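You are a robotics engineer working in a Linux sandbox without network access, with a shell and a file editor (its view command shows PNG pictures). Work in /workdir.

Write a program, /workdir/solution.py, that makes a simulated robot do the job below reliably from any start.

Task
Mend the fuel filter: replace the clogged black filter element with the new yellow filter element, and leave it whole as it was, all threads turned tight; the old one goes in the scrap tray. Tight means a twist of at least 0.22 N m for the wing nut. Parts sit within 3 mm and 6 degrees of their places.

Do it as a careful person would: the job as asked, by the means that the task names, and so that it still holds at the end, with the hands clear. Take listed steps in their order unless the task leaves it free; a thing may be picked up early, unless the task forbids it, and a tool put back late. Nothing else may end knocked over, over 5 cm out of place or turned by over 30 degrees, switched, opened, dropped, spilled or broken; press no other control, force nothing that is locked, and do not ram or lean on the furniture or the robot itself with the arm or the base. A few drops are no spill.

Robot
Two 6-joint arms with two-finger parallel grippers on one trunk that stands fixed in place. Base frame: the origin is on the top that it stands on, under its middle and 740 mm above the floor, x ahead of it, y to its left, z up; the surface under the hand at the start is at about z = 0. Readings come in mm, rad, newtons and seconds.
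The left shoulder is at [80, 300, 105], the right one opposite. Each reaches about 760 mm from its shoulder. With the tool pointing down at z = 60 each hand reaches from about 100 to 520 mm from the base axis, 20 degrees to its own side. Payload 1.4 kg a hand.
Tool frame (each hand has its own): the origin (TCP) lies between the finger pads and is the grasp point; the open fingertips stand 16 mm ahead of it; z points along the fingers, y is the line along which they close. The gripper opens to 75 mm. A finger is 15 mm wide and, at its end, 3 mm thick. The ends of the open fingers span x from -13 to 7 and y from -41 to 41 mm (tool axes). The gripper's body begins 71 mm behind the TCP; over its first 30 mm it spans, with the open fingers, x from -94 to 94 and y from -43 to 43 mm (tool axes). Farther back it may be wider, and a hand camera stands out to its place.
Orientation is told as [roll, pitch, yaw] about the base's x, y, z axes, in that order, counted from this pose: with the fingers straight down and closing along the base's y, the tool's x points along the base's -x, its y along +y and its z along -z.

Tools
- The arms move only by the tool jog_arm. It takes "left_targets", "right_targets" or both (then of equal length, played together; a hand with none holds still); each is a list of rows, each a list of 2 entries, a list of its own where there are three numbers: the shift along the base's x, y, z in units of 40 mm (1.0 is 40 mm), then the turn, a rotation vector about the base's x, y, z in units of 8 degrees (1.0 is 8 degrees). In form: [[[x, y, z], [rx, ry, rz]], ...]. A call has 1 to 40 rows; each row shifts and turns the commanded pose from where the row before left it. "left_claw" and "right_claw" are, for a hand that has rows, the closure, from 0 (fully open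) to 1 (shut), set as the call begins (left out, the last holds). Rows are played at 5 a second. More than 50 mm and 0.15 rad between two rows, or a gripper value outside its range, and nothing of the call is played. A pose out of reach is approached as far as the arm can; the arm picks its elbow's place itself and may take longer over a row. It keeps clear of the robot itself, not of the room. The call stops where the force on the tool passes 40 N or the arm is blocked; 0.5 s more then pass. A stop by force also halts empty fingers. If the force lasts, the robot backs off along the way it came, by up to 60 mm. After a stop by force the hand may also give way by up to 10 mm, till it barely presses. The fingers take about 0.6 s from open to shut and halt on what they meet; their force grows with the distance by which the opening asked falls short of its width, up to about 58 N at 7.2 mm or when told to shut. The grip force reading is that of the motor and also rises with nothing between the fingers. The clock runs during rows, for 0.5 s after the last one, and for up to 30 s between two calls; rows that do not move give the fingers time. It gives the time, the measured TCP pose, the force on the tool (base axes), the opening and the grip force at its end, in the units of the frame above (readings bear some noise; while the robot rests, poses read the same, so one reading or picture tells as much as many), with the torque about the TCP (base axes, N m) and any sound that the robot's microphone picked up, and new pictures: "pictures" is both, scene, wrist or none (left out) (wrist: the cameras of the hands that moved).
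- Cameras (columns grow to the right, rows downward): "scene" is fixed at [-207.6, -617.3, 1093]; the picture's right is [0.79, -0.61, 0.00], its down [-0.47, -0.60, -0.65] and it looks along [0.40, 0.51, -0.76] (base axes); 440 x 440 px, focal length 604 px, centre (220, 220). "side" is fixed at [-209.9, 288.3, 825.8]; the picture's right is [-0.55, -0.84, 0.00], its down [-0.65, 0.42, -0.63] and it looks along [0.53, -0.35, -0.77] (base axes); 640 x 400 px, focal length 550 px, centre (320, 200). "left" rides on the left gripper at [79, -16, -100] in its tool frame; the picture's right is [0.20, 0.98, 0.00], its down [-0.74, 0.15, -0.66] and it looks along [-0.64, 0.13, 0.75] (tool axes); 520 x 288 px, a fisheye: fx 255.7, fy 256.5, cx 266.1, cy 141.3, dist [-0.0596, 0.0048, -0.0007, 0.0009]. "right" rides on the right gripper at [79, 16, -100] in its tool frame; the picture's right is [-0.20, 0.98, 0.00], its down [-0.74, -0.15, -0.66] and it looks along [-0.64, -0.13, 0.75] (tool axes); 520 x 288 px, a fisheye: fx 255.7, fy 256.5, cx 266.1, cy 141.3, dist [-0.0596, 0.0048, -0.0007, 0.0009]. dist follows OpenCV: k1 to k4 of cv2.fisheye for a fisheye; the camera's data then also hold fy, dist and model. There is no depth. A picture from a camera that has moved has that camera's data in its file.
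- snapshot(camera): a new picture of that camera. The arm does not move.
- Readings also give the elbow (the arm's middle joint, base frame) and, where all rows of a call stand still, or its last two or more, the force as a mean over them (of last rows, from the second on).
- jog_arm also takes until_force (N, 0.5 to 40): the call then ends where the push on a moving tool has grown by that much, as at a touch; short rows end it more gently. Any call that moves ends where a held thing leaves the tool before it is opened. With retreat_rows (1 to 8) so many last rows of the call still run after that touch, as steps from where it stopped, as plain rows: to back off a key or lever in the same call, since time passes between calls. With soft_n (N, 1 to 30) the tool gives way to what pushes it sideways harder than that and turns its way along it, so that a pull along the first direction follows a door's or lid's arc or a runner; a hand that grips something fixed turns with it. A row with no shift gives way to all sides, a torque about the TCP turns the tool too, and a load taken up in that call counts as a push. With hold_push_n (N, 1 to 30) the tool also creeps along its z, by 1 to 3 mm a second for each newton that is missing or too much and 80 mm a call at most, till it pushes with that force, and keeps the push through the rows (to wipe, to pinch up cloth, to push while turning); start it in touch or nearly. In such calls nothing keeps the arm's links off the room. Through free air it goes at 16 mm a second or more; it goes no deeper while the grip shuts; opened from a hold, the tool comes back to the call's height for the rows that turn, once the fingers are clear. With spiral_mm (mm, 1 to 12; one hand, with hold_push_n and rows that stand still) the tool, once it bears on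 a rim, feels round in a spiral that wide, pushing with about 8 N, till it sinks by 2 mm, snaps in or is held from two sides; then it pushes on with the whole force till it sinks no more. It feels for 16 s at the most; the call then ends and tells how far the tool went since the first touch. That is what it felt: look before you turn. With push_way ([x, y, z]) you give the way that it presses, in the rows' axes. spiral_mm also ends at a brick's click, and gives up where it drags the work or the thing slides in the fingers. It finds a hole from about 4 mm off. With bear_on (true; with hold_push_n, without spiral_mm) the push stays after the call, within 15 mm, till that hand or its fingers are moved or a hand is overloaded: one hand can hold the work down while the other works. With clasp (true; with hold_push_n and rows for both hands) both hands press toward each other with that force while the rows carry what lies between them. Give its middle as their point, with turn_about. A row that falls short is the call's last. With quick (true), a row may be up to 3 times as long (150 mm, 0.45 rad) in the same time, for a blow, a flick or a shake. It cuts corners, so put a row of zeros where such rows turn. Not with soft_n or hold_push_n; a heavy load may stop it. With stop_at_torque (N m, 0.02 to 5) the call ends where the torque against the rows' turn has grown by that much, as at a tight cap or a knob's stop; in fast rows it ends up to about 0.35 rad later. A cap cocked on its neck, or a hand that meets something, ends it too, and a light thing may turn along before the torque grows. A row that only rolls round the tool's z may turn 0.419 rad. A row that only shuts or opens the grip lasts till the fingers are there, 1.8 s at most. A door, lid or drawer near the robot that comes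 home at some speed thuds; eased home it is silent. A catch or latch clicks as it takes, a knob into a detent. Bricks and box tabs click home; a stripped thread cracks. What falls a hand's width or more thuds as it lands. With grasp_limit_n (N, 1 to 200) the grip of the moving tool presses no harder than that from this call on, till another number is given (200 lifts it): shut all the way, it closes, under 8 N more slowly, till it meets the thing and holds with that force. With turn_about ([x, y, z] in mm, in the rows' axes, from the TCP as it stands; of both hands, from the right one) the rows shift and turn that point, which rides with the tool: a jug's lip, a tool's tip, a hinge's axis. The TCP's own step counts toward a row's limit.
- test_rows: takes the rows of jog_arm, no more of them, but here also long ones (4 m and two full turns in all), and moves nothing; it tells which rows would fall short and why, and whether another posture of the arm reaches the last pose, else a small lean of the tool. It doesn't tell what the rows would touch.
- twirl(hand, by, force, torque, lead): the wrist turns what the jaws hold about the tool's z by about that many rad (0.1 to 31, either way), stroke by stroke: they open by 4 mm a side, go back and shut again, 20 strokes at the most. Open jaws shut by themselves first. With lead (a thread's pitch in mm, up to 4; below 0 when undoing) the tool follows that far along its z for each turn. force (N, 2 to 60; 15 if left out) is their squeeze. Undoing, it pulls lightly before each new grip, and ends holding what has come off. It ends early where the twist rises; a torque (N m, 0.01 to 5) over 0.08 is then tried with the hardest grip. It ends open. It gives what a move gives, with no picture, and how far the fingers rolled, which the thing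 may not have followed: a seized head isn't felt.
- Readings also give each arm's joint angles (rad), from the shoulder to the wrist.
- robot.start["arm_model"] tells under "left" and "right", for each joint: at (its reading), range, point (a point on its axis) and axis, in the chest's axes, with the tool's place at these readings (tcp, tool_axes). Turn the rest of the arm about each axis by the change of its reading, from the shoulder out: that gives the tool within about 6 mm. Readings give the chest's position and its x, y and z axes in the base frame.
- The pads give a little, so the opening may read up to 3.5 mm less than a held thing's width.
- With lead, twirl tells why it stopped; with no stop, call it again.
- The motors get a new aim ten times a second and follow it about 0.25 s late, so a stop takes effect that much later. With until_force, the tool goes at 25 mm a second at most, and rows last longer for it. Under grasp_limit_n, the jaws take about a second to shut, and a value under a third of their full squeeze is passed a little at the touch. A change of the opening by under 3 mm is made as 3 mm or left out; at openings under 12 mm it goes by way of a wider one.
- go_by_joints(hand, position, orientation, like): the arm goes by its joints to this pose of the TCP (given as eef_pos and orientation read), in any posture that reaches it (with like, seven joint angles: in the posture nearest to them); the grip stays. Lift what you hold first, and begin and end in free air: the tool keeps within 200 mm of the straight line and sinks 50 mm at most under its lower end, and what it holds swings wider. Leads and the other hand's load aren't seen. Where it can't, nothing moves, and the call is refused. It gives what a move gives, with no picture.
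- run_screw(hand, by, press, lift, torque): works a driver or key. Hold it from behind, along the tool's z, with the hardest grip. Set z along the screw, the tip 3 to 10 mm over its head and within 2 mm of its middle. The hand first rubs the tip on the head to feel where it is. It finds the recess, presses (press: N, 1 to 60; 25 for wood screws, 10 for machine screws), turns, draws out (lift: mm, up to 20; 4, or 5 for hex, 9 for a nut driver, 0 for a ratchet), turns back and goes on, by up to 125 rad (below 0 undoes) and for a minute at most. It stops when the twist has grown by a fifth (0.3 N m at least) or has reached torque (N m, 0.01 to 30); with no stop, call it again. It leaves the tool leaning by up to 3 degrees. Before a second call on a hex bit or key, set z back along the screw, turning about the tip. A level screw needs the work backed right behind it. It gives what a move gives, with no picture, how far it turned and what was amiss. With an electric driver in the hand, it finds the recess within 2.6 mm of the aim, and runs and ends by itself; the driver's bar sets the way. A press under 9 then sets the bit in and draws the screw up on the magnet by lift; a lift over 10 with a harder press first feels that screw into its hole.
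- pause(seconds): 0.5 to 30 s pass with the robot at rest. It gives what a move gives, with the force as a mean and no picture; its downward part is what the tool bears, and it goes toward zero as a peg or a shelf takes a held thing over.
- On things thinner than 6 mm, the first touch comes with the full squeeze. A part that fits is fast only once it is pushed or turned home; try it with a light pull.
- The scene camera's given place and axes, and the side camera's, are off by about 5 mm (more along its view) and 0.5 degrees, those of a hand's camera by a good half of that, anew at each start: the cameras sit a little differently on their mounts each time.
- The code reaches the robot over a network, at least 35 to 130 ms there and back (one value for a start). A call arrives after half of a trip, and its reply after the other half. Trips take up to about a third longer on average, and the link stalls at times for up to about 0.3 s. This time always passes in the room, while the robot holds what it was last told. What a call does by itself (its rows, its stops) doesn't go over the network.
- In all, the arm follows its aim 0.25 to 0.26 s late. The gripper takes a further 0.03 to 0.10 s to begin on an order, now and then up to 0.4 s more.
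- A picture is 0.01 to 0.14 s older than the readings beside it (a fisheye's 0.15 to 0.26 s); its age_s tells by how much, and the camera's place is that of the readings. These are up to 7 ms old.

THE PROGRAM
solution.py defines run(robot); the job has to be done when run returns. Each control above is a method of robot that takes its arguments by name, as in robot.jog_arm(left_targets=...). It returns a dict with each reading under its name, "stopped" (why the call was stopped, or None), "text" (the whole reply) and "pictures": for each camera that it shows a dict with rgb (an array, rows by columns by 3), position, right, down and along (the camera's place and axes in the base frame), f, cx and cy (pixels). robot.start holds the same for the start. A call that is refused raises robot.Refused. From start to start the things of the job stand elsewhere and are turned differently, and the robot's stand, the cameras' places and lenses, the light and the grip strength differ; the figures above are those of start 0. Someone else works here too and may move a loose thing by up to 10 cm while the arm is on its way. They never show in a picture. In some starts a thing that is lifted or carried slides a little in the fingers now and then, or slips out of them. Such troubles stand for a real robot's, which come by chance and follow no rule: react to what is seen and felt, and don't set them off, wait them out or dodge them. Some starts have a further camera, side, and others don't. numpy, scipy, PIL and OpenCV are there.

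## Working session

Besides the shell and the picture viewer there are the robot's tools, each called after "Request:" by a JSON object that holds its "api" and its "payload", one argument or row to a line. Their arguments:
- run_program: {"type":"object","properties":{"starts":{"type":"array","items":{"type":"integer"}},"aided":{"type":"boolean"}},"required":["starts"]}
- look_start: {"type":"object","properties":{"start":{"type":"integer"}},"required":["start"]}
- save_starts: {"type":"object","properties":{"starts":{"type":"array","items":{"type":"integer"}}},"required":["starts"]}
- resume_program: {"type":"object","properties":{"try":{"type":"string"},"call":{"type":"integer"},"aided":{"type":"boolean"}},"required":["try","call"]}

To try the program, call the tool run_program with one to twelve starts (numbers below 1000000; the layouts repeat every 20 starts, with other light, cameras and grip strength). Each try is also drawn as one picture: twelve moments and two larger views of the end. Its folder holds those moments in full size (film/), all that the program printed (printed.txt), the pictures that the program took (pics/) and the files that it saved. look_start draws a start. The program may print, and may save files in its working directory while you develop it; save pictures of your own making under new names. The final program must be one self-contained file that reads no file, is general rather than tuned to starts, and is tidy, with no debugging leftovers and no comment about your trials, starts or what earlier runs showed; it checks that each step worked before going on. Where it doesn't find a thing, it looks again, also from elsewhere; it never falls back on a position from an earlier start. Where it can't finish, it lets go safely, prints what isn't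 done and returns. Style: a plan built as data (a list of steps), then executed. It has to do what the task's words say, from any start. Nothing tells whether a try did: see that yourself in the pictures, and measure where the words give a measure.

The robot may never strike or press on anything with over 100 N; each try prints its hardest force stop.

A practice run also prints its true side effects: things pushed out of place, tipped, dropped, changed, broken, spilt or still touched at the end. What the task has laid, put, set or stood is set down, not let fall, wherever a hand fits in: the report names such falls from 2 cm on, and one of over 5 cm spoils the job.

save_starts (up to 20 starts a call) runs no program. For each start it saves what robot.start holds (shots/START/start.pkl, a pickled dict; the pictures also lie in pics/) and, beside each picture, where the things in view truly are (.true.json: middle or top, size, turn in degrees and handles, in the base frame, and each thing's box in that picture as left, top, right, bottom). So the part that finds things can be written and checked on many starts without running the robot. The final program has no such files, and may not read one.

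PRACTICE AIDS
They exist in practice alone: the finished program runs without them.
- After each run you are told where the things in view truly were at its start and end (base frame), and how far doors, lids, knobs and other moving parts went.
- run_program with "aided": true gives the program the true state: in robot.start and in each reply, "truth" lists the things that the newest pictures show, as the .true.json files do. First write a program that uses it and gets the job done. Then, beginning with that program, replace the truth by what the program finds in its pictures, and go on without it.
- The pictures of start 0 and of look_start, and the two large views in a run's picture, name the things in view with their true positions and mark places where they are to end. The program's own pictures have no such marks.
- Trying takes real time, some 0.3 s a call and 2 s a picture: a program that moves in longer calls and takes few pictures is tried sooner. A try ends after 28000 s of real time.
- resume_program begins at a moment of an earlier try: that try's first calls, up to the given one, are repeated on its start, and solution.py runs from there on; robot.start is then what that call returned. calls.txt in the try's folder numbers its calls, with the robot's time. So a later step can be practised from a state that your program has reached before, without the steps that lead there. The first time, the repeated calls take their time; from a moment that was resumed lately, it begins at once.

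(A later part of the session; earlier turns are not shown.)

```bash
cd /workdir && wc -l src/* && cat mk.sh final.sh dev/o.sh dev/s.sh && ls runs | tail -20
```

```text
   82 src/10_geom.py
  140 src/20_shapes.py
   79 src/25_parts.py
  236 src/30_vision.py
  246 src/40_arm.py
  118 src/50_bench.py
  720 src/60_job.py
   47 src/70_plan.py
 1668 total
#!/bin/sh
# mk.sh exp.py : library + logging + experiment
cd /workdir; cat src/[1-8]*.py dev/hook.py $1 > solution.py; python3 -m py_compile solution.py
#!/bin/sh
cd /workdir; cat src/[1-8]*.py | grep -v '#D$' > solution.py; python3 -m py_compile solution.py
#!/bin/sh
# o.sh run frompattern [exclude]
awk "/$2/{p=1}p" /workdir/runs/$1/out.txt | grep -v '^ ' | grep -Ev "${3:- self }" | sed 's/  */ /g' | cut -c1-${4:-210}
#!/bin/sh
# s.sh run from : the main events
for d in /workdir/runs/$1*; do echo "== ${d##*/}"; awk "/$2/{p=1}p" $d/out.txt | grep -E "${3:-LANDED|MOVED|TROUBLE|locate|STOOD|hold |spot|PRINT [DN]|stopped in.*(force|block|left the)|Error}" | sed 's/  */ /g;s/np.float64//g' | cut -c1-${4:-110} | uniq -f1; done
022_start45
022_start46
022_start47
022_start48
022_start49
022_start50
022_start51
022_start52
022_start53
023_start11
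023_start2
024_start13
024_start2
024_start7
025_start54
025_start55
025_start56
025_start57
025_start58
025_start59
```

```bash
cd /workdir && cat src/10_geom.py src/20_shapes.py src/25_parts.py
```

```text
"""Replace the element of a fuel filter.

The filter is a stack on one stud: element, spring, lid, washer, wing nut. The parts are found by
fitting their outlines to the pictures. The filter's bolted base serves as the reference from which
each arm learns how far its hand truly is from where it is read. Lengths are in mm, angles in rad.
"""
from collections import namedtuple
from itertools import product
from typing import NamedTuple

import cv2
import numpy as np
from scipy.spatial import ConvexHull
from scipy.spatial.transform import Rotation

# ---------------------------------------------------------------------------------------- geometry

DEG = np.pi / 180
UP = np.array([0.0, 0.0, 1.0])
FINGERS_DOWN = np.diag([-1.0, 1.0, -1.0])
inv = np.linalg.inv
norm = np.linalg.norm


class Trouble(Exception):
    """A step could not be done."""


def turn(vector):
    return cv2.Rodrigues(np.asarray(vector, float))[0]


def turn_vector(matrix):
    return Rotation.from_matrix(matrix[:3, :3]).as_rotvec()


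def frame(origin=(0, 0, 0), axes=None):
    pose = np.eye(4)
    pose[:3, 3] = origin
    if axes is not None:
        pose[:3, :3] = axes
    return pose


def upright(origin, yaw=0.0):
    return frame(origin, turn(yaw * UP))


def carry(pose, points):
    return np.asarray(points, float) @ pose[:3, :3].T + pose[:3, 3]


def raised(pose, height):
    return frame(height * UP) @ pose


def motion(step, pivot):
    """The rigid motion that turns about pivot by step[3:] and shifts by step[:3]."""
    axes = turn(step[3:])
    return frame(pivot - axes @ pivot + step[:3], axes)


def step_between(a, b):
    """The shift and turn that take pose a to pose b."""
    return np.r_[b[:3, 3] - a[:3, 3], turn_vector(b[:3, :3] @ a[:3, :3].T)]


def wrapped(angle, period=2 * np.pi):
    return (angle + period / 2) % period - period / 2


def yaw_of(pose):
    return np.arctan2(pose[1, 0], pose[0, 0])


def tilt_of(pose):
    return np.arccos(np.clip(pose[2, 2], -1, 1))


def spread(*sigmas):
    return np.diag(np.square(np.maximum(sigmas, 1e-5)))


# ------------------------------------------------------------------------------------------ shapes

def segment(a, b, count):
    """Points along a straight edge, and their tangents."""
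    a, b = np.asarray(a, float), np.asarray(b, float)
    share = (np.arange(count) + 0.5) / count
    return a + np.outer(share, b - a), np.tile((b - a) / norm(b - a), (count, 1))


class Lathe:
    """A solid of revolution, given by its (radius, height) profile from the bottom up."""

    def __init__(self, profile, rings=(), plain=()):
        self.profile = np.array(profile, float)
        self.rings = []
        for radius, z in [p for i, p in enumerate(profile) if i not in plain] + list(rings):
            a = np.linspace(0, 2 * np.pi, 72 if radius > 18 else 36 if radius > 7 else 20, endpoint=False)
            self.rings.append((np.c_[radius * np.cos(a), radius * np.sin(a), 0 * a + z],
                               np.c_[-np.sin(a), np.cos(a), 0 * a]))

    def edges(self, eye):
        found = list(self.rings)
        for (r0, z0), (r1, z1) in zip(self.profile[:-1], self.profile[1:]):
            if z1 - z0 < 3:
                continue
            cosine = (r0 + (r1 - r0) * (eye[2] - z0) / (z1 - z0)) / max(norm(eye[:2]), 1e-6)
            for side in (-1, 1) if abs(cosine) < 1 else ():
                a = np.arctan2(eye[1], eye[0]) + side * np.arccos(cosine)
                out = np.array([np.cos(a), np.sin(a)])
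                found.append(segment([*r0 * out, z0], [*r1 * out, z1], int(2 + (z1 - z0) / 3)))
        return found

    def hides(self, points, eye, skin=0.12):
        ray = eye - points
        rise = np.where(abs(ray[:, 2]) < 1e-6, 1e-6, ray[:, 2])
        hidden = np.zeros(len(points), bool)
        for (r0, z0), (r1, z1) in zip(self.profile[:-1], self.profile[1:]):
            if z1 - z0 < 2 * skin:
                continue
            ends = (np.array([[z0 + 0.01], [z1 - 0.01]]) - points[:, 2]) / rise
            first, last = np.maximum(ends.min(0), 0), np.minimum(ends.max(0), 1)
            slope = (r1 - r0) / (z1 - z0)
            radius, growth = r0 - skin + slope * (points[:, 2] - z0), slope * rise
            a = (ray[:, :2] ** 2).sum(1) - growth ** 2
            b = (points * ray)[:, :2].sum(1) - radius * growth
            c = (points[:, :2] ** 2).sum(1) - radius ** 2
            t = np.stack([first, last, np.clip(-b / np.maximum(a, 1e-9), first, last)])
            hidden |= (first < last) & ((a * t * t + 2 * b * t + c).min(0) < 0)
        return hidden


class Hull:
    """A convex solid; lines names the edges that show, as (corner, corner, number of points)."""

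    def __init__(self, corners, lines=()):
        self.faces = np.unique(ConvexHull(corners).equations.round(6), axis=0)
        self.lines = [segment(corners[i], corners[j], count) for i, j, count in lines]

    def edges(self, eye):
        return self.lines

    def hides(self, points, eye, skin=0.1):
        outside = points @ self.faces[:, :3].T + self.faces[:, 3] + skin
        rate = (eye - points) @ self.faces[:, :3].T
        t = -outside / np.where(abs(rate) < 1e-9, 1e-9, rate)
        return np.where(rate < 0, t, 0).max(1).clip(0) < np.where(rate >= 0, t, 1).min(1).clip(None, 1)


class Lines:
    """Edges that hide nothing."""

    def __init__(self, lines):
        self.lines = lines

    def edges(self, eye):
        return self.lines

    def hides(self, points, eye):
        return np.zeros(len(points), bool)


class Placed:
    """A whole shape at a pose, as one solid of a larger shape."""

    def __init__(self, shape, pose):
        self.shape, self.pose, self.back = shape, pose, inv(pose)

    def edges(self, eye):
        return [(carry(self.pose, points), tangents @ self.pose[:3, :3].T)
                for solid in self.shape for points, tangents in solid.edges(carry(self.back, eye))]

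    def hides(self, points, eye):
        return np.any([solid.hides(carry(self.back, points), carry(self.back, eye)) for solid in self.shape], 0)


def all_edges(shape, eye=1e5 * UP):
    return [np.vstack(a) for a in zip(*[edge for solid in shape for edge in solid.edges(eye)])]


def visible_edges(shape, eye):
    points, tangents = all_edges(shape, eye)
    seen = ~np.any([solid.hides(points, eye) for solid in shape], axis=0)
    return points[seen], tangents[seen]


def box(low, high):
    return Hull([(x, y, z) for x in (low[0], high[0]) for y in (low[1], high[1]) for z in (low[2], high[2])])


def prism(outline, z0, z1, count, with_foot=False):
    n = len(outline)
    lines = [(k + i, k + (i + 1) % n, count) for k in ((0, n) if with_foot else (n,)) for i in range(n)]
    return Hull([(*p, z) for z in (z0, z1) for p in outline], lines)


def hexagon(x, y, radius):
    return [(x + radius * np.cos(a), y + radius * np.sin(a)) for a in np.arange(6) * np.pi / 3]


def finger_outline(opening, eye):
    """The fingers' outline, in the tool frame, as the hand's own camera sees it."""
    corners = np.array([(6.6, 0.1, 16), (7.15, 0.95, -20), (6.6, 2.83, 16), (6.85, 7.5, -11),
                        (6.87, 25.7, -55), (-6.8, 0.1, 16), (-53, 2.15, -40)])
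    lines = []
    for side in (-1, 1):
        at = (corners + [0, opening / 2, 0]) * [1, side, 1]
        inner = [(0, 5, 5), (5, 6, 16)] if side * eye[1] < opening / 2 else [(0, 1, 12)]
        lines += [segment(at[i], at[j], n) for i, j, n in [(0, 2, 4), (2, 3, 12), (3, 4, 16)] + inner]
    return [Lines(lines)]


def finger_bodies(opening):
    """What the fingers hide, with a small margin."""
    tip = [(x, y, 17) for x in (-7.5, 7.5) for y in (-0.7, 3.8)]
    knee = [(x, y, -11) for x in (-31, 7.5) for y in (-0.3, 8.5)]
    root = [(x, y, -75) for x in (-84, 7.5) for y in (0, 35)]
    return [Hull((np.array(piece) + [0, opening / 2, 0]) * [1, side, 1])
            for side in (-1, 1) for piece in (tip + knee, knee + root)]


def wing(side):
    outline = [(8.3, 3.3), (13, 3), (21.1, 14), (18.7, 19.5), (16.3, 20.6), (11.5, 19.5), (8.3, 13.5)]
    corners = [(side * x, y, z) for y in (-1.87, 1.87) for x, z in outline]
    return Hull(corners, [(k + i, k + i + 1, n) for k in (0, 7) for i, n in enumerate((2, 9, 3, 3, 3, 4))])


def square(half, z, count):
    """The straight parts of a level square with round corners."""
    side = [(half, -48, 0), (half, 48, 0)]
    return Lines([segment(*carry(upright(z * UP, k * np.pi / 2), side), count) for k in range(4)])


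CORNERS = ((1, 1), (-1, 1), (-1, -1), (1, -1))
STUD_TOP = 122.0
PITCH = 1.25
TRAY_FLOOR = 4.0
BASE = ([prism([(59.8 * a, 49.8 * b) for a, b in CORNERS], 0, 9.8, 30, with_foot=True)]
        + [prism(hexagon(48.4 * a, 38.6 * b, 7.15), 9.8, 15.4, 2) for a, b in CORNERS]
        + [Lathe([(32.75, 9.8), (32.75, 44)], rings=[(29, 44)]),
           Lathe([(3.9, 44), (3.9, STUD_TOP)], plain=[0])]
        + [box((30 * side, -10, 15), (46 * side, 10, 35)) for side in (-1, 1)]
        + [box((46 * side, -6, 19), (60 * side, 6, 31)) for side in (-1, 1)])


class Kind(NamedTuple):
    """What is known of a thing beforehand."""
    shape: list                 # solids that stand on z = 0
    radius: float
    height: float
    period: float = 0           # the turn after which it looks the same; 0 if it is round
    paint: tuple = None         # a coloured band: radius, from height, to height, range of hues or None for grey
    seat: float = 0             # the height of its foot in the whole filter
    bore: float = 0             # the height in it where the stud enters its hole
    width: float = 0            # between the fingers
    hold: float = 0             # how far over its foot the fingertips take it
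    waist: tuple = None         # the width and the height in it by which it is taken when it has toppled
    topples: tuple = ()         # the tilts at which it can lie
    tilt: float = 0             # of a lying thing: its tilt
    rest: object = np.eye(4)    # of a lying thing: the pose of its upright shape within this one


OLD, NEW, SPRING, LID, WASHER, NUT = "old element", "new element", "spring", "lid", "washer", "wing nut"
TRAY, FILTER = "scrap tray", "filter"
ELEMENT = Kind([Lathe([(27, 0), (27, 2.9), (26.2, 2.9), (26.2, 47.1), (27, 47.1), (27, 50)],
                      rings=[(5.3, 50)], plain=[2, 3])], 27, 50,
               seat=18, width=54, hold=30, waist=(54, 25), topples=(90 * DEG,))
KINDS = {
    OLD: ELEMENT,
    NEW: ELEMENT._replace(paint=(27, 8, 42, (25, 65))),
    SPRING: Kind([Lathe([(8.2, 0.8), (8.2, 15.2)], rings=[(6, 15.2)])], 9, 16, seat=68, width=17.5, hold=4),
    LID: Kind([Lathe([(34, 0), (34, 3.7), (32.6, 3.7), (32.6, 34.7), (27.1, 44), (12.5, 45.1), (12.5, 57)],
                     rings=[(5, 57)], plain=[2])], 34, 57,
              seat=44, bore=42, width=24.8, hold=47, waist=(66, 27), topples=(137 * DEG, 92 * DEG)),
    WASHER: Kind([Lathe([(11.2, 0), (11.2, 8)], rings=[(4.9, 8)])], 11.5, 8, seat=101, width=22.4, hold=2.5),
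    NUT: Kind([Lathe([(8.75, 0), (8.75, 12.4)], rings=[(5.1, 12.4)]), wing(1), wing(-1)], 20.5, 21,
              period=np.pi, paint=(8, 3, 11, (25, 65)), seat=109.2, width=18, hold=3),
    TRAY: Kind([square(59, 30, 30), square(56.5, 2, 15)], 80, 30, period=np.pi / 2, paint=(25, 20, 30, None)),
}
KINDS[FILTER] = Kind(BASE + [Placed(KINDS[name].shape, frame(KINDS[name].seat * UP)) for name in (LID, WASHER)],
                     78, 130, period=np.pi, paint=(33, 15, 38, (-25, 26)))


def resting_height(name):
    """Where a part comes to rest when it is put on the stud: the nut stops at the start of the thread."""
    return 116.6 if name == NUT else KINDS[name].seat


def lying(kind, tilt):
    """A toppled part as a kind of its own. Its waist is over the origin, and its top points along -x."""
    width, height = kind.waist
    rest = frame(axes=turn([0, -tilt, 0])) @ upright(-height * UP, np.pi / 2)
    points = carry(rest, all_edges(kind.shape)[0])
    low, high = points[:, 2].min(), points[:, 2].max()
    rest = raised(rest, -low)
    return kind._replace(shape=[Placed(kind.shape, rest)], radius=norm(points[:, :2], axis=1).max(), height=high - low,
                         period=np.pi if 2 * height == kind.height else 2 * np.pi,
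                         width=width, hold=-low, tilt=tilt, rest=rest)
```

```bash
cd /workdir && cat src/40_arm.py
```

```text
# --------------------------------------------------------------------------------------------- arm

FULL_OPENING = 75.0
ELBOW, WRIST = 2, 3
FINGERTIP = np.array([0.0, 0.0, 16.0])
HAND_WEIGHT_AT = np.array([-40.0, 0.0, -110.0])
LEANS = np.arange(0.05, 0.71, 0.05)


def hand_pose(tips, yaw, lean=0.0):
    """The tool pose with the fingertips at tips, facing yaw, the fingers leaning ahead by lean."""
    axes = turn(yaw * UP) @ turn([0, -lean, 0]) @ FINGERS_DOWN
    return frame(np.asarray(tips, float) - axes @ FINGERTIP, axes)


class Arm:
    """One arm, moved in true poses. It keeps a running estimate of the errors of its readings:
    joint zeros (6), sag under weight (4), the pose of its foot (6) and of its fingers (6)."""

    def __init__(self, robot, side):
        self.robot, self.side = robot, side
        model = robot.start["arm_model"][side]
        self.used = [i for i, axis in enumerate(model["axis"]) if any(axis)]
        self.zero, self.limits, self.points, self.axes = (
            np.array(model[key], float)[self.used] for key in ("at", "range", "point", "axis"))
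        self.axes /= norm(self.axes, axis=1, keepdims=True)
        self.chest = frame(robot.start["chest position"], np.transpose(robot.start["chest axes"]))
        self.tool = frame(model["tcp"], Rotation.from_matrix(np.transpose(model["tool_axes"])).as_matrix())
        self.foot = carry(self.chest, self.points[0]) * [1, 1, 0]
        self.errors = np.r_[np.zeros(6), np.array([0.35, 0.85, 1, 1]) * DEG, np.zeros(12)]
        self.doubt = spread(*np.array([0.5, 0.8, 0.8, 3, 1.5, 2.5, 0.4, 0.3, 2, 2]) * DEG,
                            8, 6, 4, 0.8 * DEG, 0.8 * DEG, 1 * DEG, 0.4, 0.4, 1, *[0.2 * DEG] * 3)
        self.reply = self.joints = self.read = self.opening = self.gripped = None
        self.felt = []
        self.take_in(robot.start)
        self.aim = self.read
        self.mount = inv(self.read) @ View.given_pose(robot.start["pictures"][side])

    def take_in(self, reply):
        self.reply = reply
        self.joints = np.array(self.reading("joint angles"))[self.used]
        axes = Rotation.from_euler("xyz", self.reading("orientation")).as_matrix() @ FINGERS_DOWN
        self.read = frame(self.reading("eef_pos"), axes)
        self.opening = self.reading("gripper_width")

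    def reading(self, name):
        return self.reply[f"{self.side}_{name}"]

    def forward(self, joints):
        """The tool pose as it is read at these joint angles, and its Jacobian."""
        pose, points, axes = self.chest, [], []
        for point, axis, angle in zip(self.points, self.axes, joints - self.zero):
            points.append(carry(pose, point))
            axes.append(pose[:3, :3] @ axis)
            pose = pose @ motion(np.r_[0, 0, 0, axis * angle], point)
        pose = pose @ self.tool
        return pose, np.c_[np.cross(axes, pose[:3, 3] - points), axes].T

    def truly(self, joints):
        """The true tool pose at these joint angles, and its Jacobian by the errors."""
        pose, slope = self.forward(joints)
        load = -(slope[:3].T + np.cross(slope[3:].T, pose[:3, :3] @ HAND_WEIGHT_AT))[1:5, 2] / 300
        e = self.errors
        pose, slope = self.forward(joints + e[:6] + np.r_[0, e[6:10] * load, 0])
        pose = motion(e[10:16], self.foot) @ pose @ frame(e[16:19], turn(e[19:]))
        by_foot = np.eye(6)
        by_foot[:3, 3:] = np.cross(np.eye(3), pose[:3, 3] - self.foot).T
        return pose, np.c_[slope, slope[:, 1:5] * load, by_foot, np.kron(np.eye(2), pose[:3, :3])]

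    @property
    def pose(self):
        return self.truly(self.joints)[0] @ inv(self.forward(self.joints)[0]) @ self.read

    @property
    def goal(self):
        """The true pose that the arm is pulling toward."""
        pose = self.pose
        return motion(step_between(self.read, self.aim), pose[:3, 3]) @ pose

    @property
    def stance(self):
        """The fingertips, yaw and lean of the goal."""
        goal = self.goal
        bearing = self.bearing(goal[:3, 3])
        return carry(goal, FINGERTIP), bearing + wrapped(yaw_of(goal) + np.pi - bearing), np.arcsin(-goal[2, 0])

    def bearing(self, point):
        return np.arctan2(point[1] - self.foot[1], point[0] - self.foot[0])

    def solve(self, pose, joints=None):
        """The joint angles for a true pose, or None."""
        if joints is None:
            bearing = self.bearing(pose[:3, 3])
            roll = wrapped(yaw_of(pose) + np.pi - bearing)
            joints = np.array([bearing * self.axes[0, 2], 0.3, 1.5, 1.2, np.pi / 2, roll * self.axes[5, 2]])
        for _ in range(15):
            now, slope = self.truly(joints)
            miss = step_between(now, pose)
            if norm(miss * [1, 1, 1, 200, 200, 200]) < 0.03:
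                return wrapped(joints)
            change = np.linalg.lstsq(slope[:, :6], miss, rcond=None)[0]
            joints = joints + change / max(1, abs(change).max() / 0.5)
        return None

    def reaches(self, pose, margin=0.03):
        joints = self.solve(pose)
        return (joints is not None and joints[ELBOW] > 0.54 + 2 * margin
                and (joints > self.limits[:, 0] + margin).all() and (joints < self.limits[:, 1] - margin).all())

    @staticmethod
    def rows(steps):
        return [[(step[:3] / 40).tolist(), (step[3:] / (8 * DEG)).tolist()] for step in steps]

    def keeps_off_robot(self, *poses):
        """Whether the arm can be at these poses without meeting the robot's own body."""
        aims = [self.aim, *map(self.aim_for, poses)]
        rows = self.rows(map(step_between, aims, aims[1:]))
        return "body" not in self.robot.test_rows(**{f"{self.side}_targets": rows})["text"]

    def least_lean(self, tips, yaw, wanted=0.0):
        """The lean nearest to the wanted one with which the hand gets there, or None."""
        leans = [wanted] + sorted(LEANS, key=lambda lean: abs(lean - wanted))
        return next((lean for lean in leans if self.reaches(hand_pose(tips, yaw, lean))), None)

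    def jog(self, steps, opening=None, **options):
        """Play steps (shift in mm, turn in rad). Returns whether they all ran as given."""
        if opening is not None:
            options[f"{self.side}_claw"] = float(np.clip(1 - opening / FULL_OPENING, 0, 1))
        for first in range(0, len(steps), 40):
            batch = np.array(steps[first:first + 40], float)
            self.take_in(self.robot.jog_arm(**{f"{self.side}_targets": self.rows(batch)}, **options))
            for step in batch:
                self.aim = motion(step, self.aim[:3, 3]) @ self.aim
            cut_short = self.reply["stopped"] or "out of reach" in self.reply["text"]
            if cut_short or "hold_push_n" in options or "soft_n" in options:
                self.aim = self.read
            if self.gripped and self.opening < self.gripped - 4:
                self.gripped = None
                raise Trouble("a part slipped out of the fingers")
            if cut_short:
                return False
        return True

    def aim_for(self, pose):
        """The pose to command for a true one. Where the wrist would be at its end, the hand tips outward a little."""
        outward = turn(self.bearing(pose[:3, 3]) * UP) @ [0, -1, 0]
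        for _ in range(8):
            joints = self.solve(pose)
            excess = 0.1 if joints is None else joints[WRIST] - self.limits[WRIST, 1] + 0.015
            if excess < 0.004:
                return self.forward(joints)[0]
            pose = motion(np.r_[0, 0, 0, 0.6 * excess * outward], carry(pose, FINGERTIP)) @ pose
        raise Trouble(f"the {self.side} hand does not reach {pose[:3, 3].round()}")

    def move(self, *poses, pace=20.0, swing=0.12, rest=1, start=None, **options):
        """Go through true poses on straight lines, by at most pace mm and swing rad a row."""
        steps, last = [], self.aim if start is None else self.aim_for(start)
        for aim in map(self.aim_for, poses):
            step = step_between(last, aim)
            count = int(max(norm(step[:3]) / pace, norm(step[3:]) / swing)) + 1
            steps += [step / count] * count
            last = aim
        return self.jog(steps + [np.zeros(6)] * rest, **options)

    def lift(self, height, pace=5.0, **options):
        """Go straight up, or down."""
        goal = self.goal
        heights = np.linspace(0, height, 2 + int(abs(height) / 25))[1:]
        return self.move(*[raised(goal, h) for h in heights], pace=pace, start=goal, **options)

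    def nudge(self, shift=(0, 0, 0), size=3.0, bob=1.0):
        """A small, exact shift. It ends in a shrinking circle, which frees the joints from their friction."""
        share = np.arange(12) / 12
        circle = np.r_[(1 - share) * np.exp(6j * np.pi * share), 0, 0]
        offsets = np.c_[size * circle.real, size * circle.imag, bob * circle.real] + shift
        return self.jog(np.c_[np.diff(offsets, axis=0, prepend=0), np.zeros_like(offsets)])

    def settle(self, pose):
        """Work off what the soft joints have left between the hand and a pose."""
        self.nudge()
        self.aim = self.read
        miss = step_between(self.pose, pose)[:3]
        if norm(miss) > 7:
            raise Trouble(f"something is in the way of the {self.side} hand")
        for tolerance in (0.7, 1.2):
            if norm(miss) > tolerance:
                self.nudge(miss)
                miss = step_between(self.pose, pose)[:3]
        note('   settled', miss)  #D

    def grip(self, force):
        self.jog(np.zeros((2, 6)), opening=0, grasp_limit_n=force)

    def open(self, opening):
        self.gripped = None
        self.jog(np.zeros((2, 6)), opening=opening, grasp_limit_n=200)

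    def look(self):
        """A picture from the hand's camera, taken at rest."""
        self.jog(np.zeros((1, 6)), pictures="wrist")
        pose = self.pose
        return View(self.reply["pictures"][self.side], pose @ self.mount, [(finger_bodies(self.opening), pose)])

    def find_fingers(self, view, prior):
        """Correct the camera's place on the hand by the fingers' outline. Returns the doubt left."""
        own = View(view.lens, self.mount)
        fit = own.fit(finger_outline(self.opening, self.mount[:3, 3]), np.eye(4), prior, self.mount[:3, 3])
        if fit.score < 0.5:
            return prior
        self.mount = inv(fit.pose) @ self.mount
        return inv(inv(prior) + fit.information)

    def find_self(self, view, shape, pose, screens=()):
        """Correct a view's pose by a fixed shape that it shows, and learn from that."""
        hand, slope = self.pose, self.truly(self.joints)[1]
        play = (slope[:, :6] @ spread(*np.array([0.09, 0.04, 0.04, 0.06, 0.08, 0.1]) * DEG) @ slope[:, :6].T
                + spread(0.2, 0.2, 0.2, *[0.05 * DEG] * 3))
        prior = slope @ self.doubt @ slope.T + play
        fit = view.fit(shape, pose, prior, hand[:3, 3], screens)
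        if fit.score < 0.3 or fit.count < 40:
            return fit
        correction = inv(motion(fit.step, hand[:3, 3]))
        view.pose = correction @ view.pose
        view.screens = [(body, correction @ at) for body, at in view.screens]
        gain = self.doubt @ slope.T @ inv(prior)
        for _ in range(1 if norm(fit.step[3:]) < DEG else 2):
            self.errors = self.errors + gain @ step_between(self.pose, correction @ hand)
        self.doubt = self.doubt - gain @ (prior - inv(inv(prior) + fit.information)) @ gain.T
        return fit

    def doubt_landmark(self, point, shift, yaw):
        """Allow for the error in the place and turn of what the arm will take its bearings from."""
        slope = np.zeros((len(self.errors), 3))
        slope[10:12, :2] = np.eye(2)
        slope[10:16, 2] = np.r_[np.cross(UP, self.foot - point), UP]
        self.doubt = self.doubt + slope @ spread(shift, shift, yaw) @ slope.T

    def learn_height(self, rise):
        """Take in that a touch has shown the hand to be higher than thought by rise."""
        slope = self.truly(self.joints)[1][2]
        gain = self.doubt @ slope / (slope @ self.doubt @ slope + 0.5 ** 2)
        self.errors = self.errors + gain * rise
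        self.doubt = self.doubt - np.outer(gain, slope @ self.doubt)
        self.felt.append(carry(self.pose, FINGERTIP))
        note('   height %.1f' % rise)  #D
```

```bash
cd /workdir && cat src/30_vision.py src/50_bench.py
```

```text
# ------------------------------------------------------------------------------------------ vision

Fit = namedtuple("Fit", "pose step information score count")


class View:
    """One picture with the pose of its camera. screens lists the (shape, pose) of what blocks it."""

    def __init__(self, picture, pose=None, screens=()):
        self.lens = picture
        self.pose = self.given_pose(picture) if pose is None else pose
        self.screens = list(screens)
        self.anchored = False
        self.rgb = cv2.GaussianBlur(picture["rgb"].astype(np.float32), (0, 0), 0.6)
        self.rgb *= 190 / max(np.percentile(self.rgb, 95), 60)
        self.slopes = [cv2.Scharr(self.rgb, -1, *order) / 32 for order in ((1, 0), (0, 1))]
        self.focal = np.array([picture["f"], picture.get("fy", picture["f"])])
        self.centre = np.array([picture["cx"], picture["cy"]]) - 0.5
        self.fisheye = picture.get("model") == "fisheye"

    @staticmethod
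    def given_pose(picture):
        u, _, v = np.linalg.svd(np.array([picture["right"], picture["down"], picture["along"]]).T)
        return frame(picture["position"], u @ v)

    def pixels(self, points):
        p = (points - self.pose[:3, 3]) @ self.pose[:3, :3]
        if self.fisheye:
            off_axis = np.maximum(np.hypot(p[..., 0], p[..., 1]), 1e-9)
            angle = np.arctan2(off_axis, p[..., 2])
            scale = angle * np.polyval([*self.lens["dist"][::-1], 1], angle ** 2) / off_axis
        else:
            scale = 1 / np.maximum(p[..., 2], 1)
        return self.centre + self.focal * p[..., :2] * scale[..., None]

    def contains(self, pixels):
        size = np.array(self.rgb.shape[1::-1])
        inside = ((pixels > 2) & (pixels < size - 3)).all(-1)
        return inside & (norm(pixels - self.centre, axis=-1) < 0.97 * self.focal[0]) if self.fisheye else inside

    def screened(self, points, screens=()):
        hidden = np.zeros(len(points), bool)
        for shape, pose in [*self.screens, *screens]:
            back = inv(pose)
            local, eye = carry(back, points), carry(back, self.pose[:3, 3])
            for solid in shape:
                hidden |= solid.hides(local, eye)
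        return hidden

    @staticmethod
    def sample(image, pixels, method=cv2.INTER_LINEAR):
        return cv2.remap(image, np.clip(pixels, -9, 2000).astype(np.float32), None, method)

    def outline(self, shape, pose, screens=()):
        """The edge points of a shape that the camera can see: in space, in pixels, and their normals."""
        points, tangents = visible_edges(shape, carry(inv(pose), self.pose[:3, 3]))
        points, tangents = carry(pose, points), tangents @ pose[:3, :3].T
        pixels = self.pixels(points)
        along = self.pixels(points + 0.1 * tangents) - pixels
        normals = along[:, ::-1] * [-1, 1] / (norm(along, axis=1, keepdims=True) + 1e-9)
        seen = self.contains(pixels) & ~self.screened(points, screens)
        return points[seen], pixels[seen], normals[seen]

    def contrast(self, pixels, normals, method=cv2.INTER_LINEAR):
        """How strong an edge with each point's normal is at that point's trial pixels."""
        gx, gy = (self.sample(s, pixels, method) for s in self.slopes)
        nx, ny = normals[:, None, :1], normals[:, None, 1:]
        across = np.sqrt(np.square(gx * nx + gy * ny).mean(-1))
        along = np.sqrt(np.square(gy * nx - gx * ny).mean(-1))
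        return across, along

    def nearest_edges(self, pixels, normals, reach):
        """For each point, the distance along its normal to the likeliest edge, and a weight."""
        offsets = np.arange(-reach - 0.5, reach + 0.51, 0.5)
        g, along = self.contrast(pixels[:, None] + normals[:, None] * offsets[:, None], normals, cv2.INTER_CUBIC)
        peak = (g[:, 1:-1] >= g[:, :-2]) & (g[:, 1:-1] > g[:, 2:]) & (g > 1.3 * along)[:, 1:-1]
        best = (np.sqrt(g[:, 1:-1]) * peak * np.exp(-0.72 * (offsets[1:-1] / reach) ** 2)).argmax(1)
        rows = np.arange(len(pixels))
        a, b, c = (g[rows, best + k] for k in range(3))
        found = peak[rows, best]
        fine = found * 0.25 * (a - c) / np.minimum(a - 2 * b + c, -1e-6)
        return offsets[best + 1] + fine, found * b * b / (b * b + 9)

    def level_edges(self, grid):
        """The edges on a level grid of points in space, as complex numbers of twice their direction."""
        pixels = self.pixels(grid)
        flat = self.sample(self.rgb, pixels)
        slope = (cv2.Scharr(flat, -1, 1, 0) + 1j * cv2.Scharr(flat, -1, 0, 1)) / 32
        pixel_step = np.sqrt(sum(np.square(np.gradient(pixels, axis=k)).sum(-1) for k in (0, 1)) / 2)
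        field = (slope ** 2).mean(-1) / ((abs(slope) ** 2).mean(-1) + 16 * np.clip(pixel_step, 0.5, 1.5) ** 2)
        coarse = grid[::3, ::3]
        blocked = self.screened(coarse.reshape(-1, 3)).reshape(coarse.shape[:2]).astype(np.uint8)
        blocked = cv2.resize(cv2.dilate(blocked, None), grid.shape[1::-1], interpolation=cv2.INTER_NEAREST)
        return (field * self.contains(pixels) * (1 - blocked)).astype(np.complex64)

    def clutter(self, centre, radius):
        """The share of a disc on the table that shows edges."""
        grid = level_grid(centre, radius, 1.0)
        return (abs(self.level_edges(grid)) > 0.6)[norm(grid - centre, axis=-1) < radius].mean()

    def level_votes(self, shape, grid, yaws):
        """How well a shape's level edges fit, for each yaw and each point of a level grid."""
        cell = grid[0, 1, 0] - grid[0, 0, 0]
        points, tangents = visible_edges(shape, 1e5 * UP)
        level = abs(tangents[:, 2]) < 0.1
        places, ways = (a[level, 0] + 1j * a[level, 1] for a in (points / cell, tangents))
        heights = np.round(points[level, 2])
        half = int(abs(places).max()) + 1
        votes = np.zeros((len(yaws), *grid.shape[:2]), np.float32)
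        for z in np.unique(heights):
            field = self.level_edges(grid + z * UP)
            for vote, spin in zip(votes, np.exp(1j * np.asarray(yaws))):
                at = np.round(places[heights == z] * spin) + half * (1 + 1j)
                kernel = np.zeros((2 * half + 1, 2 * half + 1), np.complex64)
                np.add.at(kernel, (at.imag.astype(int), at.real.astype(int)), -(ways[heights == z] * spin) ** 2)
                vote += cv2.filter2D(field.real, -1, kernel.real) + cv2.filter2D(field.imag, -1, kernel.imag)
        return votes / len(places)

    def outline_votes(self, shape, grid, yaws):
        """The same by a shape's whole outline, which is worked out anew for each tile of the grid."""
        votes = np.zeros((len(yaws), *grid.shape[:2]), np.float32)
        size = int(55 / (grid[0, 1, 0] - grid[0, 0, 0]))
        for tile in product([slice(k, k + size) for k in range(0, len(grid), size)], repeat=2):
            places = grid[tile].reshape(-1, 3)
            middle = places.mean(0)
            for vote, yaw in zip(votes, yaws if self.contains(self.pixels(middle)) else ()):
                points, _, normals = (a[::3] for a in self.outline(shape, upright(middle, yaw)))
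                if len(points):
                    across, along = np.square(self.contrast(self.pixels(points[:, None] + places - middle), normals))
                    vote[tile].flat = ((across - along) / (across + along + 16)).sum(0)
        return votes

    def hue_share(self, paint, pose):
        """The share of a painted band round a thing that shows its hue; None if it is hidden."""
        radius, low, high, hues = paint
        eye = carry(inv(pose), self.pose[:3, 3])
        a, z = np.meshgrid(np.arctan2(eye[1], eye[0]) + np.linspace(-1, 1, 15), np.linspace(low, high, 5))
        points = carry(pose, np.c_[radius * np.cos(a.ravel()), radius * np.sin(a.ravel()), z.ravel()])
        pixels = self.pixels(points)
        seen = self.contains(pixels) & ~self.screened(points)
        if seen.mean() < 0.3:
            return None
        hue, saturation, _ = cv2.cvtColor(self.sample(self.rgb, pixels[seen, None]), cv2.COLOR_RGB2HSV).T
        if hues is None:
            return (saturation < 0.33).mean()
        return (((hue - hues[0]) % 360 < hues[1] - hues[0]) & (saturation > 0.43)).mean()

    def refine(self, shape, pose, prior, pivot, screens, step, reaches):
        stiffness = inv(prior)
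        for reach in reaches:
            points, pixels, normals = self.outline(shape, motion(step, pivot) @ pose, screens)
            if len(points) < 12:
                return Fit(pose, np.zeros(6), np.zeros((6, 6)), 0.0, 0)
            gap, weight = self.nearest_edges(pixels, normals, reach)
            pull = np.stack([((self.pixels(points + 0.01 * e) - pixels) * normals).sum(1) * 100
                             for e in np.eye(3)], 1)
            slope = np.c_[pull, np.cross(points - pivot - step[:3], pull)]
            change = np.zeros(6)
            for _ in range(4):
                trust = 2 * weight / (1 + ((gap - slope @ change) / max(0.35, reach / 5)) ** 2)
                information = slope.T @ (slope * trust[:, None])
                change = np.linalg.solve(information + stiffness, slope.T @ (trust * gap) - stiffness @ step)
            step = step + change
        score = (weight * np.exp(-2 * (gap - slope @ change) ** 2)).mean()
        return Fit(motion(step, pivot) @ pose, step, information, score, len(points))

    def fit(self, shape, pose, prior, pivot=None, screens=(), tries=3):
        """Fit a shape to the picture, starting from a pose whose error has the covariance prior."""
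        pivot = pose[:3, 3] if pivot is None else pivot
        points, pixels, normals = self.outline(shape, pose, screens)
        if len(points) < 12:
            return Fit(pose, np.zeros(6), np.zeros((6, 6)), 0.0, 0)
        middle = points.mean(0)
        pull = (self.pixels(middle + np.eye(3)) - self.pixels(middle)).T
        slope = np.c_[pull, np.cross(middle - pivot, pull)]
        blur = slope @ prior @ slope.T + 0.05 * np.eye(2)
        span = int(min(3.5 * np.sqrt(blur.diagonal().max()), 40))
        grid = np.mgrid[-span:span + 1, -span:span + 1].reshape(2, -1).T
        rarity = (grid @ inv(blur) * grid).sum(1)
        grid, rarity = grid[rarity < 13], rarity[rarity < 13]
        few = slice(None, None, 1 + len(points) // 200)
        across, along = self.contrast(pixels[few, None] + grid, normals[few])
        edge = np.maximum(across - along, 0)
        merit = (edge / (edge + 4)).mean(0) - 0.003 * rarity
        fits = []
        while len(fits) < tries and merit.max() > 0:
            shift = grid[merit.argmax()]
            merit[(norm(grid - shift, axis=1) < 4) | (merit < 0.75 * merit.max())] = 0
            start = prior @ slope.T @ inv(blur) @ shift
            reaches = (6, 5, 4, 3, 3, 2, 2, 1.5, 1.5) if span > 12 else (3, 2, 2, 1.5, 1.5)
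            fits.append(self.refine(shape, pose, prior, pivot, screens, start, reaches))
        if not fits:
            return Fit(pose, np.zeros(6), np.zeros((6, 6)), 0.0, len(points))
        return max(fits, key=lambda f: f.score - 0.003 * f.step @ inv(prior) @ f.step)

    def match(self, kind, pose, prior):
        """Fit a thing; a wrong colour spoils the score."""
        fit = self.fit(kind.shape, pose, prior)
        share = kind.paint and self.hue_share(kind.paint, fit.pose @ kind.rest)
        return fit if share is None or share > 0.25 else fit._replace(score=0.0)


def level_grid(centre, span, cell):
    steps = np.arange(-span, span + cell / 2, cell)
    return np.stack(np.meshgrid(steps + centre[0], steps + centre[1], [0.0]), -1)[:, :, 0]


def search(views, kind, centre, span, odds_on=None, slack=4):
    """Where a thing rests on the table, by several views that agree within slack mm. odds_on tells for a grid
    how likely each place is. Returns the weight of the evidence, and the pose or None if it is not seen."""
    coarseness = 1.6 if kind.tilt else 1.0
    cell = coarseness * (2.0 if kind.radius > 25 else 1.25)
    grid = level_grid(centre, span, cell)
    yaws = np.arange(0, kind.period or 0.01, min(coarseness * 6 / kind.radius, 0.4))
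    window = np.ones((2 * round(slack / cell) + 1,) * 2)
    poll = View.outline_votes if kind.tilt else View.level_votes
    votes = sum(np.array([cv2.dilate(v, window) + 0.2 * v for v in poll(view, kind.shape, grid, yaws)]).clip(0) ** 2
                for view in views)
    odds = odds_on(grid) if odds_on else np.ones(grid.shape[:2])
    merit = votes.max(0) * odds
    whole = len(visible_edges(kind.shape, np.array([400.0, 300.0, 500.0]))[0])
    best, most = None, 0.08
    for _ in range(5):
        row, column = np.unravel_index(merit.argmax(), merit.shape)
        guess = upright(grid[row, column], yaws[votes[:, row, column].argmax()])
        merit[norm(grid - guess[:3, 3], axis=-1) < kind.radius + 8] = 0
        fits = [view.match(kind, guess, spread(slack, slack, 1, 0, 0, 4 / kind.radius)) for view in views]
        weights = np.array([max(fit.score - 0.35, 0.0) * min(fit.count / whole, 1) ** 2 for fit in fits])
        weights *= odds[row, column]
        weights.any() and note('   cand %.0f' % (kind.tilt / DEG), guess[:2, 3], '%.2f' % weights.sum(), np.sort([f.score for f in fits])[-8:])  #D
        if weights.sum() > most:
            places = np.array([fit.pose[:3, 3] for fit in fits])
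            middle = fits[(norm(places - places[:, None], axis=-1) @ weights).argmin()].pose
            best, most = upright(middle[:3, 3] * [1, 1, 0], yaw_of(middle)), weights.sum()
    return most, best


# ------------------------------------------------------------------------------------------- bench

MAP_SPAN, MAP_CELL = 420, 2
HAND_BODY = ([(x, y, -71) for x in np.linspace(-94, 94, 14) for y in np.linspace(-48, 48, 8)]
             + [(x, y, z) for x, z in ((100, -92), (115, -92), (-94, -101)) for y in np.linspace(-45, 45, 7)]
             + list(product((-45, 45), np.linspace(-45, 45, 7), range(-230, -100, 15))))


def hand_points(opening):
    """Points all over a hand, in the tool frame."""
    fingers = [(x, side * (opening / 2 + y), z) for side in (-1, 1)
               for z, back, thick in ((16, -7, 3), (3, -18, 5), (-11, -30, 8), (-25, -42, 13), (-40, -53, 20),
                                      (-55, -66, 26))
               for x in np.linspace(back, 7, 5) for y in (0, thick)]
    return np.array(fingers + HAND_BODY)


class Bench:
    """What is known of the filter and of the things round it."""

    def __init__(self, feet):
        self.robot_parts = [(np.zeros(3), 45, 70)] + [(foot, 55, 140) for foot in feet]
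        self.base = None
        self.stack = [OLD, SPRING, LID, WASHER, NUT]
        self.kinds = dict(KINDS)
        self.at = {}
        self.shunned = []
        self.busy = None

    @property
    def stud(self):
        return self.base[:3, 3]

    def place_filter(self, base):
        self.base = base
        self.at.update({name: raised(base, KINDS[name].seat) for name in self.stack})

    def on_stud(self, point):
        return norm((point - self.stud)[:2]) < 10

    def in_tray(self, point):
        return TRAY in self.at and abs(carry(inv(self.at[TRAY]), point)[:2]).max() < 52

    def ground(self, point):
        """The place under a point where a thing would stand."""
        return np.r_[point[:2], TRAY_FLOOR * self.in_tray(point)]

    def landmark(self):
        """The filter's base with what is known to sit exactly on it."""
        exact = [name for name in self.stack if name != NUT and not norm(self.at[name][:2, 3] - self.stud[:2])]
        return BASE + [Placed(KINDS[name].shape, frame(KINDS[name].seat * UP)) for name in exact]

    def screens(self, but=None):
        return [(BASE, self.base)] + [(self.kinds[name].shape, pose) for name, pose in self.at.items() if name != but]

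    def posts(self, but=()):
        """Everything as upright cylinders: (centre, radius, top)."""
        own = [(self.stud, radius, top) for radius, top in ((50, 10), (34, 44), (5, STUD_TOP))]
        own += [(carry(self.base, (46 * a, 36 * b, 0)), 20, 16) for a, b in CORNERS]
        own += [(carry(self.base, (46 * a, 0, 0)), 16, 35) for a in (-1, 1)]
        things = [(pose[:3, 3], self.kinds[name].radius, pose[2, 3] + self.kinds[name].height)
                  for name, pose in self.at.items() if name not in but]
        return self.robot_parts + own + things

    def overlap(self, points, margin, but=()):
        """By how much these points have to rise to clear everything by margin."""
        rise = 0.0
        for centre, radius, top in self.posts(but):
            over = norm(points[:, :2] - centre[:2], axis=1) < radius + margin
            rise = max(rise, (top + margin - points[over, 2]).max(initial=0))
        return rise

    def map_table(self, views):
        """Note where the table is bare: there at least one view shows no edges. The new element counts as gone."""
        grid = level_grid(self.stud, MAP_SPAN, MAP_CELL)
        edges = (abs(view.level_edges(grid)) for view in views)
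        self.busy = np.min([cv2.blur(np.float32((e > 0.5) | (e == 0)), (11, 11)) for e in edges], 0)
        self.busy[norm(grid - self.at[NEW][:3, 3], axis=-1) < 50] = 0

    def busy_at(self, points, cells=1):
        """The share of the table round each point that showed edges at first."""
        index = ((points - self.stud)[..., :2] + MAP_SPAN) / MAP_CELL
        columns, rows = np.moveaxis(index.round().astype(int).clip(0, len(self.busy) - 1), -1, 0)
        return cv2.blur(self.busy, (cells, cells))[rows, columns]

    def has_room(self, points, name, foot, gap):
        """Whether a hand, given by its points, is clear of everything else while it is at a part."""
        if self.on_stud(foot):
            return True
        low_and_wide = points[(points[:, 2] < 60) & (norm(points - foot, axis=1) > 100) & (points[:, 0] > 150)]
        return not (self.overlap(points, gap, [name] + [TRAY] * int(self.in_tray(foot)))
                    or (self.busy_at(low_and_wide) > 0.1).any())

    def odds(self, name, grid):
        """How likely a thing is to be at each place of a grid: not within other things,
        and a small part rather where the table was bare."""
        odds = np.ones(grid.shape[:2])
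        if KINDS[name].radius < 25:
            odds[self.busy_at(grid) > 0.05] = 0.3
        for centre, radius, _ in self.posts([name, TRAY]):
            odds[norm(grid[..., :2] - centre[:2], axis=-1) < radius + 4] = 0
        return odds

    def free_spots(self, name):
        """Places on bare table where a part can wait, best first: near the filter, on the robot's side of it,
        away from the tray."""
        spots = level_grid(self.stud, 330, 15).reshape(-1, 3)
        busy = self.busy_at(spots, 31)
        circles = [post[:2] for post in self.posts([name])] + [(spot, 45) for spot in self.shunned]
        gap = np.min([norm(spots[:, :2] - c[:2], axis=1) - r for c, r in circles], 0) - KINDS[name].radius
        from_robot = np.min([norm(spots - centre, axis=1) for centre, _, _ in self.robot_parts], 0)
        away, to_tray = spots - self.stud, self.at[TRAY][:3, 3] - self.stud
        cost = (norm(away, axis=1) + 500 * busy + 3 * (40 - gap).clip(0) + 2 * away[:, 0].clip(0)
                + 2 * (away @ to_tray / norm(to_tray)).clip(0) + 2 * (170 - from_robot).clip(0))
        fit = (gap > 18) & (busy < 0.15) & (from_robot > 115) & (spots[:, 0] > 70) & (away[:, 0] < 110)
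        return [spots[i] for i in np.argsort(cost) if fit[i]]
```

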